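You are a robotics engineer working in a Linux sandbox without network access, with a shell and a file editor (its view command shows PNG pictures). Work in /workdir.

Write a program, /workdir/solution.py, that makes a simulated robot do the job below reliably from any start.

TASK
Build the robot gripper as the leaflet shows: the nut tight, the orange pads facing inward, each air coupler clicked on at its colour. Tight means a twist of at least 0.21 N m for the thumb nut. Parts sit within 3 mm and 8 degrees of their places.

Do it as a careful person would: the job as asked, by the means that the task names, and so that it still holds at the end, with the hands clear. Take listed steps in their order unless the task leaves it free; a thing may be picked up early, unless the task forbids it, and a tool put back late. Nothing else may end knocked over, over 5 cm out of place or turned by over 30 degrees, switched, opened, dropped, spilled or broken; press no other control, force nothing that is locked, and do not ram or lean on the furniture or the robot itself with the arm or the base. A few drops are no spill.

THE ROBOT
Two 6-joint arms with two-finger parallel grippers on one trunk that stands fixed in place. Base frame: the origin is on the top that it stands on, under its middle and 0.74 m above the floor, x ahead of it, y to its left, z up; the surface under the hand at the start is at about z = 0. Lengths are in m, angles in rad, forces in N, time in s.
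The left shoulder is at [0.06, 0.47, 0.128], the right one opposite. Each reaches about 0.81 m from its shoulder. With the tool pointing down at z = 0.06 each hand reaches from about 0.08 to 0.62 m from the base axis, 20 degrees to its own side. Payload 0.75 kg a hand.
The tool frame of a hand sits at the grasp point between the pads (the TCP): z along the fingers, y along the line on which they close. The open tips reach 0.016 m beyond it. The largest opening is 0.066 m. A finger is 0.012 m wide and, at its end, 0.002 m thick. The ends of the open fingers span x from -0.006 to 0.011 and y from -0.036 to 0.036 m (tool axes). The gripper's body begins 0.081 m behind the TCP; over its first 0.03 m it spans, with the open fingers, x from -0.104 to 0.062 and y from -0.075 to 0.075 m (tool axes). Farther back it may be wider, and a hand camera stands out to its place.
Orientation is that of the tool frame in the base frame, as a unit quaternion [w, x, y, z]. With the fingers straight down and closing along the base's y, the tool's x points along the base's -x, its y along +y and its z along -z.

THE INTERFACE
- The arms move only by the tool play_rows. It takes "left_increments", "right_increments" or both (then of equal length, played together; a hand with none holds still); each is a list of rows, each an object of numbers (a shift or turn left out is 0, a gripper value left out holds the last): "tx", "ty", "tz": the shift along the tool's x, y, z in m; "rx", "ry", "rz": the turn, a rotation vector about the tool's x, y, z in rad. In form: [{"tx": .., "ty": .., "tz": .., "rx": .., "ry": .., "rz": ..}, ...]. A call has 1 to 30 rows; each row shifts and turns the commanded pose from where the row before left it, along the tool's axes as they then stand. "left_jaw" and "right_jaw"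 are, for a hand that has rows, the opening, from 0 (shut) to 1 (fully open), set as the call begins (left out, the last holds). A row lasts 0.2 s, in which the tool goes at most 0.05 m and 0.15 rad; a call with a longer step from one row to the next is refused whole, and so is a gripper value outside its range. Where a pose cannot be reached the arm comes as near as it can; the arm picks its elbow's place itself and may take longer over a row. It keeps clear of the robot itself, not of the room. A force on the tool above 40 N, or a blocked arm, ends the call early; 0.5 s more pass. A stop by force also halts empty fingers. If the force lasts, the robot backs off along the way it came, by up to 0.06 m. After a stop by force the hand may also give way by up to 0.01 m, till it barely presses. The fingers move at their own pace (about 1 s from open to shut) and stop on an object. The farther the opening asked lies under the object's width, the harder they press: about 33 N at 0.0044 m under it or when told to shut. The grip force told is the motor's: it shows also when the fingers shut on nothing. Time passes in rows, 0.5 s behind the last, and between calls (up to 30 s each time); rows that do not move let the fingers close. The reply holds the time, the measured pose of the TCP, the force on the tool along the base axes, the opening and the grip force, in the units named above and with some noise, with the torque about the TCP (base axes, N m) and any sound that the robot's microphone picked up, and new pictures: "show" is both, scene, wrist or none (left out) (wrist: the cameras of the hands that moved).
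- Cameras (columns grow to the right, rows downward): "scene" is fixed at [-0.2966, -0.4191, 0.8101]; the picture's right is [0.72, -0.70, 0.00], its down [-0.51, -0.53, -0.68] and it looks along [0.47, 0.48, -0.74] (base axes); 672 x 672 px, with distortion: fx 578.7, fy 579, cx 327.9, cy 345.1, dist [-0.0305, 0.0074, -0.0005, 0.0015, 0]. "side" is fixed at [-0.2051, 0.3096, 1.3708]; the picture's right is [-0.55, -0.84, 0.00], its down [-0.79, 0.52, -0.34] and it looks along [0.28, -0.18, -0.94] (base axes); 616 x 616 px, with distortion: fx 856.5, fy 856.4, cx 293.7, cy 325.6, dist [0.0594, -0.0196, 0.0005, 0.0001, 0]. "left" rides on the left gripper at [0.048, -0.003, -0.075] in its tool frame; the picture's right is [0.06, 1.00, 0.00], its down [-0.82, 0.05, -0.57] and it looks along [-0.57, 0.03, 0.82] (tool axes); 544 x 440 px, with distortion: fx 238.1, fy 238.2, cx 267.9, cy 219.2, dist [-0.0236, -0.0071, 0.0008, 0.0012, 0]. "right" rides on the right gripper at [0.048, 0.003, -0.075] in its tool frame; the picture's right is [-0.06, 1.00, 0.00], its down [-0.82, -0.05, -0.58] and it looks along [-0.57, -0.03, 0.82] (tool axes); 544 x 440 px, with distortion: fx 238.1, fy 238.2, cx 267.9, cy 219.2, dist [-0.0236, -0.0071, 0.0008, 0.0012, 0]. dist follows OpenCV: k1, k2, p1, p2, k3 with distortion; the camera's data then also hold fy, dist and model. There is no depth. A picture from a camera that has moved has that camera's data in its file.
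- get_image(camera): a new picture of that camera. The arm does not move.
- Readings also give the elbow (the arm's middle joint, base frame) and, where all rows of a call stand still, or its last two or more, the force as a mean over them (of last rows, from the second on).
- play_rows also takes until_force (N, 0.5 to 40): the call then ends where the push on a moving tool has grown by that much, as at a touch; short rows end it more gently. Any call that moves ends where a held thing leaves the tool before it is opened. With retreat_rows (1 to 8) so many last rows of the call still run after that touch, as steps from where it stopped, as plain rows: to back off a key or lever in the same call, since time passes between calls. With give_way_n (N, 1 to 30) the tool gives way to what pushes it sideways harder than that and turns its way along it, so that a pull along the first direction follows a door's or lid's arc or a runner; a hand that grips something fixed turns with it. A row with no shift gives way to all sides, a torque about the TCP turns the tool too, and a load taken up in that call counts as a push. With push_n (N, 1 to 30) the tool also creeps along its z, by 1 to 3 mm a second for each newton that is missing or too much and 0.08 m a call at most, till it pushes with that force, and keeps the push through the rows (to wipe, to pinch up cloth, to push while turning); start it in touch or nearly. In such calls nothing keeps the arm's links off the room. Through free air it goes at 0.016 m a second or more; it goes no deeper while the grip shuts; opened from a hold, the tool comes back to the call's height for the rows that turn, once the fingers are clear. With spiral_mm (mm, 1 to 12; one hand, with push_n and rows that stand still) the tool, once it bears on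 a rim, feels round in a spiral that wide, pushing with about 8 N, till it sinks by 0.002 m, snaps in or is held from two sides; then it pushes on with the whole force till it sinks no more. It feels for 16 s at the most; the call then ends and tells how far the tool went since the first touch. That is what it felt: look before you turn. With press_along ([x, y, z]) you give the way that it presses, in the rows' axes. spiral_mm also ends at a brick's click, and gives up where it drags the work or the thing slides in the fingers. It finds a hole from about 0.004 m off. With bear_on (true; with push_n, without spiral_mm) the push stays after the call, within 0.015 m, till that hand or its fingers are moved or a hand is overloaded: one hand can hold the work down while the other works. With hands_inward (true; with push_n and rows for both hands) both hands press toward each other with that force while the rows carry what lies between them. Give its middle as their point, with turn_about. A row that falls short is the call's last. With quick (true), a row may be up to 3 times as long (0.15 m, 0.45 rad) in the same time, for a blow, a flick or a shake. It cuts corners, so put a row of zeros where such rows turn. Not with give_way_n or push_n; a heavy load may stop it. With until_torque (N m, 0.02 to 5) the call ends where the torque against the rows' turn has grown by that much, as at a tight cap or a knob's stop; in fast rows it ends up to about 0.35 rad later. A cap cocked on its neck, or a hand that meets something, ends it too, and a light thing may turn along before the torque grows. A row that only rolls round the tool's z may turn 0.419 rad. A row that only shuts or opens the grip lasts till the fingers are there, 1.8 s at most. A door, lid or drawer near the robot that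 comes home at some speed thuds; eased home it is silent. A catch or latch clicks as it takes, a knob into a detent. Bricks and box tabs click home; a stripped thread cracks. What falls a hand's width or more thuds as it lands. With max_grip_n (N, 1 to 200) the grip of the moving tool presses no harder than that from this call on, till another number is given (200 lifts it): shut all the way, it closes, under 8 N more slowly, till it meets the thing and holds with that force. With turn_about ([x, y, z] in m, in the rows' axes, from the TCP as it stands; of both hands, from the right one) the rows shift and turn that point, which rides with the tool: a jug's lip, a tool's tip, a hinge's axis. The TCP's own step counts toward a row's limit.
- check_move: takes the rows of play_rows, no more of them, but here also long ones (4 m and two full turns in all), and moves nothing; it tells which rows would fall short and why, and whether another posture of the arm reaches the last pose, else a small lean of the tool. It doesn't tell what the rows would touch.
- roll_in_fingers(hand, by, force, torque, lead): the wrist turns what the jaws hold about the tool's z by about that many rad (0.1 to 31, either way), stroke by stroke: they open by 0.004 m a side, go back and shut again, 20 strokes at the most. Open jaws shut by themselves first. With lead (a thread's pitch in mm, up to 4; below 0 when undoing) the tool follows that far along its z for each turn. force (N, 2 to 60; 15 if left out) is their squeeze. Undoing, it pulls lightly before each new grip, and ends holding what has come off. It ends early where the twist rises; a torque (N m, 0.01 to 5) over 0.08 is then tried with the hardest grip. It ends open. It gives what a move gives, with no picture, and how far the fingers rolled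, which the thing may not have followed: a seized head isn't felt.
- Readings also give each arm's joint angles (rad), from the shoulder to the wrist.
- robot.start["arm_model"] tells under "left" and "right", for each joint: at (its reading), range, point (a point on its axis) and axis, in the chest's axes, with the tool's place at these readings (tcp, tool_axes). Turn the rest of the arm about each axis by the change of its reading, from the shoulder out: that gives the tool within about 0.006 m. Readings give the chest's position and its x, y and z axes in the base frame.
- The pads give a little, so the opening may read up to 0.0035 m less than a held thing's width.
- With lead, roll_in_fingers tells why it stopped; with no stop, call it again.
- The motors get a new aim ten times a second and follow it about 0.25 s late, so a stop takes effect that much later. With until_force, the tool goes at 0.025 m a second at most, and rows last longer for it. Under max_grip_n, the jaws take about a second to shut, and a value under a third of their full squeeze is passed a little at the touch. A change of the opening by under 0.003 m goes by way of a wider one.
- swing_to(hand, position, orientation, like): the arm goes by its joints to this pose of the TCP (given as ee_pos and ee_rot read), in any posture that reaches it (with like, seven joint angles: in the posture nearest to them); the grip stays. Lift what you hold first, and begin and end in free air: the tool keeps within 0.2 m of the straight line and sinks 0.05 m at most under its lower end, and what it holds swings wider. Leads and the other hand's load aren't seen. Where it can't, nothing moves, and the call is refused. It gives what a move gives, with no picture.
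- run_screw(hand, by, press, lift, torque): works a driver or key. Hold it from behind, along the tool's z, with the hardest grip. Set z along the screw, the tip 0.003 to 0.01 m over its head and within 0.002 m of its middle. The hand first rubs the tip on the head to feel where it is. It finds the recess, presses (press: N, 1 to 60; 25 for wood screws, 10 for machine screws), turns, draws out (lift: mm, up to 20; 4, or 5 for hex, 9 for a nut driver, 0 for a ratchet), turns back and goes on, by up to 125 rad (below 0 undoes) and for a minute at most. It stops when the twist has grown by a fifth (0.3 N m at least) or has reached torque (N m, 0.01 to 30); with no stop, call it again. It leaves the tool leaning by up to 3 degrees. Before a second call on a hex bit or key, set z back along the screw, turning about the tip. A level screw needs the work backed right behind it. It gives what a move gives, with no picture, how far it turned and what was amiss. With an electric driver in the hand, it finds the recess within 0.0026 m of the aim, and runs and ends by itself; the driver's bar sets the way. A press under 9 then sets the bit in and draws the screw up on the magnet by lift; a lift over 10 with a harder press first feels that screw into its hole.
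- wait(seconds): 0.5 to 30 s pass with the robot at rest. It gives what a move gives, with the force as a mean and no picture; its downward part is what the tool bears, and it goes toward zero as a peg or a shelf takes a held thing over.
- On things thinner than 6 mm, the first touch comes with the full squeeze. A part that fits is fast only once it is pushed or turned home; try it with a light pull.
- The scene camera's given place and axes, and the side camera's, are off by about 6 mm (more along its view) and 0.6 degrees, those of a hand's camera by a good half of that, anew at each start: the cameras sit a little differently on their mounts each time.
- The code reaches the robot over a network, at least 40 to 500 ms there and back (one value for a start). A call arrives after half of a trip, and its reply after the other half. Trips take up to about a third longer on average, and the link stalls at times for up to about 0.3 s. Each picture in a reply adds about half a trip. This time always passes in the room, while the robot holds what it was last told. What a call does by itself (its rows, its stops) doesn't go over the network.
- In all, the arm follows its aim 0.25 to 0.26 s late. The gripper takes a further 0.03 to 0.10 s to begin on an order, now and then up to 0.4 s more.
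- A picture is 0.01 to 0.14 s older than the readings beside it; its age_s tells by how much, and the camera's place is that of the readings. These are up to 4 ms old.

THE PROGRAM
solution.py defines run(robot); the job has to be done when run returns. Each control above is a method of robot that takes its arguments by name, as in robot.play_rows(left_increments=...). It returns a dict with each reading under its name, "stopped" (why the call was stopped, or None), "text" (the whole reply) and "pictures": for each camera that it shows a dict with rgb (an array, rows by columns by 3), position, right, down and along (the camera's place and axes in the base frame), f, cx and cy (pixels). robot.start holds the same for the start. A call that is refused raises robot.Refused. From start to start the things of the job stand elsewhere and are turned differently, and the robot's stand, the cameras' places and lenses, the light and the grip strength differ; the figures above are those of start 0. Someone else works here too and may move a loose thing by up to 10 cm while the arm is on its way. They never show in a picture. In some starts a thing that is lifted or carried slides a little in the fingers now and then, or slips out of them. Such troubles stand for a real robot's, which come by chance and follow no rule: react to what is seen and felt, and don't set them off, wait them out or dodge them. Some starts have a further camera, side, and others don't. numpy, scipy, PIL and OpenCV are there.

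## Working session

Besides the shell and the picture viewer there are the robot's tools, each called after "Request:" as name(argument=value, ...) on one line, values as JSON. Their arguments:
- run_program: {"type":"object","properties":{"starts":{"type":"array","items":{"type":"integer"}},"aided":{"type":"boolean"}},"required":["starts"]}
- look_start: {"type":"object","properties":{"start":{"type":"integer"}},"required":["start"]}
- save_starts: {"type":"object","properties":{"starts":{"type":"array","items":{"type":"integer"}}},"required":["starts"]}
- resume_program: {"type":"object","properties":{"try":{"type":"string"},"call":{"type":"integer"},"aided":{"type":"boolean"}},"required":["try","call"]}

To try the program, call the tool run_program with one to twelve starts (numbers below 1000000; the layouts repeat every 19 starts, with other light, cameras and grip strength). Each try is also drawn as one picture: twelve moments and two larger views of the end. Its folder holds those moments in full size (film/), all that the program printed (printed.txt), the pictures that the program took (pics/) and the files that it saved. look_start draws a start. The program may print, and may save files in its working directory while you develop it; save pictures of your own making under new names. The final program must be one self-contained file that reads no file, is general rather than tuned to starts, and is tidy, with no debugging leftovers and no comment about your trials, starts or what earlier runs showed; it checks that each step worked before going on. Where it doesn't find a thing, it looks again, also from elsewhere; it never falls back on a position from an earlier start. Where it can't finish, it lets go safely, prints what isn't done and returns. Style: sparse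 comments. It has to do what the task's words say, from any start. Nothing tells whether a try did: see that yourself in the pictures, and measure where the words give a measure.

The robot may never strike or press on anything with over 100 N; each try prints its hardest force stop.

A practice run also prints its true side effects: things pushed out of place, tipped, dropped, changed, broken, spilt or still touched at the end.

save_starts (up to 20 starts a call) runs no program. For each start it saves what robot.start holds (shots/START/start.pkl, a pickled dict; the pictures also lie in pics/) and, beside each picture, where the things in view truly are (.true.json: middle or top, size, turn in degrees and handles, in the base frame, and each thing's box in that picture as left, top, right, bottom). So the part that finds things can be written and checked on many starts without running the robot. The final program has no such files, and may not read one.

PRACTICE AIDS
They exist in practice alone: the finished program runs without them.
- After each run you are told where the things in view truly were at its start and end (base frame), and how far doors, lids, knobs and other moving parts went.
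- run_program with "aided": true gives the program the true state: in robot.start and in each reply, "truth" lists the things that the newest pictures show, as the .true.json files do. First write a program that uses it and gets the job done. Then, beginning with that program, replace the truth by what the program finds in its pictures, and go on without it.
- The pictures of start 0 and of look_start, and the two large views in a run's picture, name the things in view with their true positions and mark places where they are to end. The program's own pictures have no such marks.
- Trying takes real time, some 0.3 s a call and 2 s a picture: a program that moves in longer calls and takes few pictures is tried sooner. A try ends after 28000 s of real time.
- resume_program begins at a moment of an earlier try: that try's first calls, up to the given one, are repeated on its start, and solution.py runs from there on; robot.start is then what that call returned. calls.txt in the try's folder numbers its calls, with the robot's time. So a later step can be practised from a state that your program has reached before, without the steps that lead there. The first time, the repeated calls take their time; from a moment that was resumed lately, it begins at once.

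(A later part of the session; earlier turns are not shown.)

Request:
run_program(starts=[73,74,75,76,77,78,79,80,81])

```text
start 73: the program ran to its end; ended at 1420 s after 692 calls; force stops 0; side effects: none; picture: runs/029_start73/film.png
truly, at the start (base frame, m): gripper body middle [0.205, -0.025, 0.038], turned 33.0 degrees; piston middle [0.42, -0.055, 0.014], turned 165.0 degrees; bronze ring middle [0.338, 0.0, 0.007], turned 176.0 degrees; jaw slide middle [0.269, 0.348, 0.013], turned 2.0 degrees; gripper finger middle [0.132, -0.256, 0.026], turned 68.0 degrees; jaw slide middle [0.292, 0.096, 0.013], turned -36.0 degrees; gripper finger middle [0.364, -0.147, 0.026], turned 118.0 degrees; jaw slide middle [0.424, 0.229, 0.013], turned -24.0 degrees; gripper finger middle [0.353, 0.115, 0.026], turned -156.0 degrees; round cover middle [0.124, 0.197, 0.005], turned -97.0 degrees; jaw sensor middle [0.53, -0.276, 0.021], turned 145.0 degrees; thumb nut middle [0.374, 0.349, 0.009], turned -171.0 degrees; blue air coupler middle [0.362, -0.278, 0.014], turned -97.0 degrees; red air coupler middle [0.287, -0.313, 0.014], turned -102.0 degrees; gripper leaflet middle [0.601, 0.003, 0.133], turned -79.0 degrees
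truly, at the end (base frame, m): gripper body middle [0.205, -0.026, 0.038], turned 33.0 degrees; piston middle [0.205, -0.026, 0.036], turned 119.0 degrees; bronze ring middle [0.206, -0.025, 0.043], turned 177.0 degrees; jaw slide middle [0.242, -0.023, 0.051], turned 3.0 degrees; gripper finger middle [0.183, 0.009, 0.076], turned 123.0 degrees; jaw slide middle [0.185, 0.005, 0.051], turned 123.0 degrees; gripper finger middle [0.246, -0.023, 0.076], turned 4.0 degrees; jaw slide middle [0.189, -0.059, 0.051], turned -117.0 degrees; gripper finger middle [0.187, -0.063, 0.076], turned -117.0 degrees; round cover middle [0.205, -0.026, 0.055], turned -54.0 degrees; jaw sensor middle [0.231, -0.065, 0.051], turned 63.0 degrees; thumb nut middle [0.205, -0.026, 0.068], turned 117.0 degrees; blue air coupler middle [0.158, -0.028, 0.064], turned 85.0 degrees; red air coupler middle [0.226, 0.016, 0.064], turned -39.0 degrees; parts bin middle [0.635, -0.47, 0.063], turned -90.0 degrees
The gripper is built; the nut took 0.28 N m.

start 74: the program ran to its end; ended at 1316 s after 719 calls; force stops 0; side effects: none; picture: runs/029_start74/film.png
truly, at the start (base frame, m): gripper body middle [0.222, -0.034, 0.038], turned -125.0 degrees; piston middle [0.259, -0.248, 0.014], turned 93.0 degrees; bronze ring middle [0.353, -0.128, 0.007], turned 52.0 degrees; jaw slide middle [0.222, 0.1, 0.013], turned 103.0 degrees; gripper finger middle [0.466, -0.376, 0.026], turned -173.0 degrees; jaw slide middle [0.416, 0.046, 0.013], turned -8.0 degrees; gripper finger middle [0.282, -0.152, 0.026], turned 82.0 degrees; jaw slide middle [0.438, 0.357, 0.013], turned 108.0 degrees; gripper finger middle [0.413, -0.09, 0.026], turned 5.0 degrees;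 round cover middle [0.323, 0.253, 0.005], turned 30.0 degrees; jaw sensor middle [0.398, -0.198, 0.021], turned -54.0 degrees; thumb nut middle [0.421, 0.14, 0.009], turned 22.0 degrees; blue air coupler middle [0.308, -0.275, 0.014], turned -151.0 degrees; red air coupler middle [0.405, -0.353, 0.014], turned -9.0 degrees; gripper leaflet middle [0.606, -0.079, 0.133], turned -84.0 degrees
truly, at the end (base frame, m): gripper body middle [0.152, 0.041, 0.038], turned -125.0 degrees; piston middle [0.152, 0.04, 0.036], turned -101.0 degrees; bronze ring middle [0.152, 0.04, 0.043], turned -131.0 degrees; jaw slide middle [0.12, 0.025, 0.051], turned -155.0 degrees; gripper finger middle [0.156, 0.081, 0.076], turned 85.0 degrees; jaw slide middle [0.156, 0.076, 0.051], turned 85.0 degrees; gripper finger middle [0.187, 0.017, 0.076], turned -35.0 degrees; jaw slide middle [0.183, 0.02, 0.051], turned -35.0 degrees; gripper finger middle [0.115, 0.023, 0.076], turned -155.0 degrees; round cover middle [0.152, 0.041, 0.055], turned 95.0 degrees; jaw sensor middle [0.114, 0.067, 0.051], turned 91.0 degrees; thumb nut middle [0.152, 0.041, 0.068], turned -174.0 degrees; blue air coupler middle [0.195, 0.061, 0.064], turned -133.0 degrees; red air coupler middle [0.148, -0.006, 0.064], turned -92.0 degrees; parts bin middle [0.635, -0.52, 0.063], turned -90.0 degrees
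The gripper is built; the nut took 0.26 N m.

start 75: the program ran to its end; ended at 1024 s after 551 calls; force stops 0; side effects: none; picture: runs/029_start75/film.png
truly, at the start (base frame, m): gripper body middle [0.234, -0.021, 0.038], turned 104.0 degrees; piston middle [0.36, 0.254, 0.014], turned 118.0 degrees; bronze ring middle [0.217, 0.25, 0.007], turned 164.0 degrees; jaw slide middle [0.289, 0.161, 0.013], turned -11.0 degrees; gripper finger middle [0.424, 0.07, 0.026], turned 14.0 degrees; jaw slide middle [0.379, -0.028, 0.013], turned -5.0 degrees; gripper finger middle [0.193, 0.088, 0.026], turned -63.0 degrees; jaw slide middle [0.548, 0.297, 0.013], turned 174.0 degrees; gripper finger middle [0.222, -0.391, 0.026], turned -47.0 degrees; round cover middle [0.203, 0.332, 0.005], turned -43.0 degrees; jaw sensor middle [0.35, -0.265, 0.021], turned 41.0 degrees; thumb nut middle [0.462, 0.304, 0.009], turned 38.0 degrees; blue air coupler middle [0.353, -0.069, 0.014], turned 88.0 degrees; red air coupler middle [0.202, -0.291, 0.014], turned 103.0 degrees; gripper leaflet middle [0.606, 0.054, 0.133], turned -89.0 degrees
truly, at the end (base frame, m): gripper body middle [0.235, -0.025, 0.038], turned 102.0 degrees; piston middle [0.235, -0.024, 0.036], turned -77.0 degrees; bronze ring middle [0.235, -0.024, 0.043], turned -124.0 degrees; jaw slide middle [0.247, 0.011, 0.051], turned 72.0 degrees; gripper finger middle [0.195, -0.033, 0.076], turned -169.0 degrees; jaw slide middle [0.2, -0.032, 0.051], turned -168.0 degrees; gripper finger middle [0.248, 0.016, 0.076], turned 72.0 degrees; jaw slide middle [0.26, -0.052, 0.051], turned -48.0 degrees; gripper finger middle [0.263, -0.056, 0.076], turned -48.0 degrees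; round cover middle [0.235, -0.025, 0.055], turned 46.0 degrees; jaw sensor middle [0.282, -0.015, 0.051], turned 52.0 degrees; thumb nut middle [0.235, -0.025, 0.068], turned -102.0 degrees; blue air coupler middle [0.22, -0.069, 0.064], turned 45.0 degrees; red air coupler middle [0.204, 0.011, 0.064], turned -147.0 degrees; parts bin middle [0.635, -0.47, 0.063], turned -90.0 degrees
The gripper is built; the nut took 0.29 N m.

start 76: the program ran to its end; ended at 968 s after 505 calls; force stops 0; side effects: none; picture: runs/029_start76/film.png
truly, at the start (base frame, m): gripper body middle [0.146, -0.003, 0.038], turned 127.0 degrees; piston middle [0.471, 0.27, 0.014], turned 48.0 degrees; bronze ring middle [0.292, 0.404, 0.007], turned 103.0 degrees; jaw slide middle [0.297, -0.081, 0.013], turned 131.0 degrees; gripper finger middle [0.38, 0.114, 0.026], turned -41.0 degrees; jaw slide middle [0.272, 0.259, 0.013], turned 38.0 degrees; gripper finger middle [0.296, -0.276, 0.026], turned -144.0 degrees; jaw slide middle [0.366, -0.067, 0.013], turned 179.0 degrees; gripper finger middle [0.209, -0.245, 0.026], turned -82.0 degrees; round cover middle [0.059, 0.137, 0.005], turned 64.0 degrees; jaw sensor middle [0.324, -0.231, 0.021], turned -15.0 degrees; thumb nut middle [0.339, -0.016, 0.009], turned 171.0 degrees; blue air coupler middle [0.286, -0.234, 0.014], turned 113.0 degrees; red air coupler middle [0.388, -0.281, 0.014], turned -67.0 degrees; gripper leaflet middle [0.557, -0.035, 0.133], turned -100.0 degrees; parts bin middle [0.585, -0.52, 0.063], turned -90.0 degrees
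truly, at the end (base frame, m): gripper body middle [0.147, -0.004, 0.038], turned 127.0 degrees; piston middle [0.146, -0.004, 0.036], turned -115.0 degrees; bronze ring middle [0.146, -0.004, 0.043], turned -60.0 degrees; jaw slide middle [0.118, -0.026, 0.051], turned -143.0 degrees; gripper finger middle [0.114, -0.029, 0.076], turned -144.0 degrees; jaw slide middle [0.18, -0.019, 0.051], turned -23.0 degrees; gripper finger middle [0.185, -0.021, 0.076], turned -23.0 degrees; jaw slide middle [0.143, 0.032, 0.051], turned 97.0 degrees; gripper finger middle [0.142, 0.037, 0.076], turned 97.0 degrees; round cover middle [0.147, -0.004, 0.055], turned 42.0 degrees; jaw sensor middle [0.184, 0.024, 0.051], turned 22.0 degrees; thumb nut middle [0.147, -0.004, 0.068], turned -5.0 degrees; blue air coupler middle [0.152, -0.051, 0.064], turned -111.0 degrees; red air coupler middle [0.103, 0.015, 0.064], turned -110.0 degrees; parts bin middle [0.585, -0.52, 0.063], turned -90.0 degrees; carton of clamps middle [0.54, 0.68, 0.055], turned -90.0 degrees
The gripper is built; the nut took 0.31 N m.

start 77: the program ran to its end; ended at 1994 s after 1035 calls; force stops 0; side effects: none; picture: runs/029_start77/film.png
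truly, at the start (base frame, m): gripper body middle [0.294, 0.003, 0.038], turned -89.0 degrees; piston middle [0.505, 0.33, 0.014], turned -111.0 degrees; bronze ring middle [0.176, 0.06, 0.007], turned 107.0 degrees; jaw slide middle [0.339, 0.101, 0.013], turned 163.0 degrees; gripper finger middle [0.319, -0.093, 0.026], turned -121.0 degrees; jaw slide middle [0.38, 0.307, 0.013], turned 21.0 degrees; gripper finger middle [0.408, -0.293, 0.026], turned 120.0 degrees; jaw slide middle [0.193, 0.324, 0.013], turned 60.0 degrees; gripper finger middle [0.191, -0.263, 0.026], turned 87.0 degrees; round cover middle [0.292, 0.195, 0.005], turned 148.0 degrees; jaw sensor middle [0.264, -0.171, 0.021], turned -35.0 degrees; thumb nut middle [0.282, 0.379, 0.009], turned -138.0 degrees; blue air coupler middle [0.395, -0.181, 0.014], turned 149.0 degrees; red air coupler middle [0.291, -0.357, 0.014], turned 160.0 degrees; gripper leaflet middle [0.565, 0.039, 0.133], turned -93.0 degrees
truly, at the end (base frame, m): gripper body middle [0.297, 0.001, 0.038], turned -87.0 degrees; piston middle [0.297, 0.001, 0.036], turned 131.0 degrees; bronze ring middle [0.297, 0.001, 0.043], turned 149.0 degrees; jaw slide middle [0.277, 0.032, 0.051], turned 124.0 degrees; gripper finger middle [0.274, 0.036, 0.076], turned 124.0 degrees; jaw slide middle [0.333, 0.003, 0.051], turned 4.0 degrees; gripper finger middle [0.278, -0.036, 0.076], turned -116.0 degrees; jaw slide middle [0.28, -0.032, 0.051], turned -116.0 degrees; gripper finger middle [0.338, 0.004, 0.076], turned 4.0 degrees; round cover middle [0.297, 0.001, 0.055], turned 171.0 degrees; jaw sensor middle [0.25, -0.002, 0.051], turned 148.0 degrees; thumb nut middle [0.297, 0.001, 0.068], turned 133.0 degrees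; blue air coupler middle [0.318, 0.043, 0.064], turned -106.0 degrees; red air coupler middle [0.322, -0.038, 0.064], turned 102.0 degrees; parts bin middle [0.635, -0.47, 0.063], turned -90.0 degrees
The gripper is built; the nut took 0.29 N m.

start 78: the program ran to its end; ended at 1374 s after 666 calls; force stops 0; side effects: none; picture: runs/029_start78/film.png
truly, at the start (base frame, m): gripper body middle [0.14, 0.052, 0.038], turned 19.0 degrees; piston middle [0.111, -0.088, 0.014], turned -66.0 degrees; bronze ring middle [0.324, 0.096, 0.007], turned 105.0 degrees; jaw slide middle [0.262, -0.106, 0.013], turned -31.0 degrees; gripper finger middle [0.216, -0.229, 0.026], turned -20.0 degrees; jaw slide middle [0.372, 0.039, 0.013], turned 111.0 degrees; gripper finger middle [0.249, -0.179, 0.026], turned -136.0 degrees; jaw slide middle [0.291, 0.164, 0.013], turned -146.0 degrees; gripper finger middle [0.363, -0.013, 0.026], turned -45.0 degrees; round cover middle [0.389, 0.408, 0.005], turned 34.0 degrees; jaw sensor middle [0.378, -0.246, 0.021], turned -5.0 degrees; thumb nut middle [0.51, 0.284, 0.009], turned -49.0 degrees; blue air coupler middle [0.203, -0.168, 0.014], turned 73.0 degrees; red air coupler middle [0.308, -0.295, 0.014], turned -103.0 degrees; gripper leaflet middle [0.528, -0.007, 0.133], turned -90.0 degrees
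truly, at the end (base frame, m): gripper body middle [0.172, 0.004, 0.038], turned 19.0 degrees; piston middle [0.172, 0.004, 0.036], turned 72.0 degrees; bronze ring middle [0.173, 0.004, 0.043], turned -64.0 degrees; jaw slide middle [0.16, 0.037, 0.051], turned 109.0 degrees; gripper finger middle [0.213, -0.003, 0.076], turned -11.0 degrees; jaw slide middle [0.148, -0.024, 0.051], turned -130.0 degrees; gripper finger middle [0.159, 0.042, 0.076], turned 109.0 degrees; jaw slide middle [0.208, -0.002, 0.051], turned -11.0 degrees; gripper finger middle [0.145, -0.027, 0.076], turned -131.0 degrees; round cover middle [0.172, 0.004, 0.055], turned -36.0 degrees; jaw sensor middle [0.188, -0.04, 0.051], turned -135.0 degrees; thumb nut middle [0.172, 0.004, 0.068], turned 143.0 degrees; blue air coupler middle [0.126, 0.013, 0.064], turned -124.0 degrees; red air coupler middle [0.203, 0.04, 0.064], turned 143.0 degrees; parts bin middle [0.585, -0.52, 0.063], turned -90.0 degrees; carton of clamps middle [0.54, 0.68, 0.055], turned -90.0 degrees
The gripper is built; the nut took 0.31 N m.

start 79: the program ran to its end; ended at 991 s after 544 calls; force stops 0; side effects: none; picture: runs/029_start79/film.png
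truly, at the start (base frame, m): gripper body middle [0.174, -0.047, 0.038], turned 3.0 degrees; piston middle [0.106, 0.321, 0.014], turned 11.0 degrees; bronze ring middle [0.145, 0.095, 0.007], turned -135.0 degrees; jaw slide middle [0.305, 0.256, 0.013], turned -22.0 degrees; gripper finger middle [0.359, -0.171, 0.026], turned 75.0 degrees; jaw slide middle [0.413, 0.178, 0.013], turned -69.0 degrees; gripper finger middle [0.348, -0.251, 0.026], turned 107.0 degrees; jaw slide middle [0.37, -0.027, 0.013], turned 23.0 degrees; gripper finger middle [0.435, 0.075, 0.026], turned 44.0 degrees; round cover middle [0.273, 0.08, 0.005], turned 141.0 degrees; jaw sensor middle [0.427, -0.193, 0.021], turned -17.0 degrees; thumb nut middle [0.322, -0.091, 0.009], turned -144.0 degrees; blue air coupler middle [0.258, -0.147, 0.014], turned 131.0 degrees; red air coupler middle [0.37, -0.292, 0.014], turned 113.0 degrees; gripper leaflet middle [0.609, 0.027, 0.133], turned -99.0 degrees
truly, at the end (base frame, m): gripper body middle [0.174, -0.047, 0.038], turned 2.0 degrees; piston middle [0.174, -0.047, 0.036], turned 124.0 degrees; bronze ring middle [0.174, -0.048, 0.043], turned 157.0 degrees; jaw slide middle [0.143, -0.066, 0.051], turned -148.0 degrees; gripper finger middle [0.172, -0.007, 0.076], turned 92.0 degrees; jaw slide middle [0.172, -0.012, 0.051], turned 92.0 degrees; gripper finger middle [0.21, -0.067, 0.076], turned -29.0 degrees; jaw slide middle [0.206, -0.064, 0.051], turned -28.0 degrees; gripper finger middle [0.139, -0.069, 0.076], turned -147.0 degrees; round cover middle [0.174, -0.047, 0.055], turned -27.0 degrees; jaw sensor middle [0.176, -0.094, 0.051], turned -125.0 degrees; thumb nut middle [0.174, -0.047, 0.068], turned -32.0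 degrees; blue air coupler middle [0.132, -0.025, 0.064], turned -4.0 degrees; red air coupler middle [0.214, -0.022, 0.064], turned 144.0 degrees; parts bin middle [0.635, -0.47, 0.063], turned -90.0 degrees
The gripper is built; the nut took 0.22 N m.

start 80: the program ran to its end; ended at 1307 s after 803 calls; force stops 0; side effects: none; picture: runs/029_start80/film.png
truly, at the start (base frame, m): gripper body middle [0.16, 0.063, 0.038], turned -72.0 degrees; piston middle [0.308, 0.213, 0.014], turned 109.0 degrees; bronze ring middle [0.071, -0.129, 0.007], turned 23.0 degrees; jaw slide middle [0.306, 0.037, 0.013], turned -159.0 degrees; gripper finger middle [0.301, -0.033, 0.026], turned 99.0 degrees; jaw slide middle [0.311, 0.087, 0.013], turned -16.0 degrees; gripper finger middle [0.344, -0.028, 0.026], turned 175.0 degrees; jaw slide middle [0.216, 0.248, 0.013], turned -161.0 degrees; gripper finger middle [0.269, -0.118, 0.026], turned 90.0 degrees; round cover middle [0.275, 0.381, 0.005], turned -57.0 degrees; jaw sensor middle [0.335, -0.116, 0.021], turned 134.0 degrees; thumb nut middle [0.218, 0.189, 0.009], turned -82.0 degrees; blue air coupler middle [0.263, -0.195, 0.014], turned -1.0 degrees; red air coupler middle [0.167, -0.228, 0.014], turned 130.0 degrees; gripper leaflet middle [0.479, -0.048, 0.133], turned -91.0 degrees
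truly, at the end (base frame, m): gripper body middle [0.102, 0.122, 0.038], turned -72.0 degrees; piston middle [0.102, 0.122, 0.036], turned -13.0 degrees; bronze ring middle [0.102, 0.122, 0.043], turned 97.0 degrees; jaw slide middle [0.075, 0.146, 0.051], turned 138.0 degrees; gripper finger middle [0.072, 0.15, 0.076], turned 135.0 degrees; jaw slide middle [0.138, 0.133, 0.051], turned 18.0 degrees; gripper finger middle [0.094, 0.081, 0.076], turned -102.0 degrees; jaw slide middle [0.095, 0.086, 0.051], turned -102.0 degrees; gripper finger middle [0.142, 0.135, 0.076], turned 19.0 degrees; round cover middle [0.103, 0.121, 0.055], turned 161.0 degrees; jaw sensor middle [0.058, 0.108, 0.051], turned -108.0 degrees; thumb nut middle [0.102, 0.122, 0.068], turned 99.0 degrees; blue air coupler middle [0.112, 0.168, 0.064], turned -75.0 degrees; red air coupler middle [0.137, 0.09, 0.064], turned 67.0 degrees; parts bin middle [0.585, -0.47, 0.063], turned -90.0 degrees
The gripper is built; the nut took 0.32 N m.

start 81: the program ran to its end; ended at 1251 s after 747 calls; force stops 0; side effects: none; picture: runs/029_start81/film.png
truly, at the start (base frame, m): gripper body middle [0.203, 0.058, 0.038], turned 97.0 degrees; piston middle [0.37, -0.037, 0.014], turned -172.0 degrees; bronze ring middle [0.425, 0.366, 0.007], turned -145.0 degrees; jaw slide middle [0.189, 0.224, 0.013], turned 20.0 degrees; gripper finger middle [0.226, -0.132, 0.026], turned 178.0 degrees; jaw slide middle [0.301, 0.323, 0.013], turned -153.0 degrees; gripper finger middle [0.295, -0.069, 0.026], turned -141.0 degrees; jaw slide middle [0.362, 0.189, 0.013], turned 120.0 degrees; gripper finger middle [0.077, -0.127, 0.026], turned -117.0 degrees; round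 cover middle [0.086, 0.339, 0.005], turned 110.0 degrees; jaw sensor middle [0.169, -0.035, 0.021], turned -34.0 degrees; thumb nut middle [0.253, 0.241, 0.009], turned 94.0 degrees; blue air coupler middle [0.293, -0.245, 0.014], turned -155.0 degrees; red air coupler middle [0.051, -0.206, 0.014], turned 146.0 degrees; gripper leaflet middle [0.57, -0.008, 0.133], turned -99.0 degrees
truly, at the end (base frame, m): gripper body middle [0.203, 0.058, 0.038], turned 97.0 degrees; piston middle [0.202, 0.058, 0.036], turned 134.0 degrees; bronze ring middle [0.202, 0.058, 0.043], turned 22.0 degrees; jaw slide middle [0.167, 0.054, 0.051], turned -173.0 degrees; gripper finger middle [0.228, 0.025, 0.076], turned -52.0 degrees; jaw slide middle [0.217, 0.09, 0.051], turned 67.0 degrees; gripper finger middle [0.162, 0.053, 0.076], turned -173.0 degrees; jaw slide middle [0.225, 0.029, 0.051], turned -53.0 degrees; gripper finger middle [0.219, 0.095, 0.076], turned 66.0 degrees; round cover middle [0.202, 0.058, 0.055], turned 138.0 degrees; jaw sensor middle [0.249, 0.064, 0.051], turned 113.0 degrees; thumb nut middle [0.203, 0.058, 0.068], turned 123.0 degrees; blue air coupler middle [0.184, 0.015, 0.064], turned 129.0 degrees; red air coupler middle [0.175, 0.096, 0.064], turned -116.0 degrees; parts bin middle [0.585, -0.47, 0.063], turned -90.0 degrees
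The gripper is built; the nut took 0.31 N m.
```

```bash
cd /workdir && cp final_d.py solution.py && python3 -m py_compile solution.py && pkill -f 'touch /workdir/stop'; rm -f stop; cmp solution.py final_d.py && grep -c "_guarded\|/workdir" solution.py; tail -4 solution.py
```

```text
0
    except Trouble as trouble:
        print(f'Stopped, because {trouble}. Not done: {", ".join(job.left_undone())}.')
    finally:
        job.finish()
```

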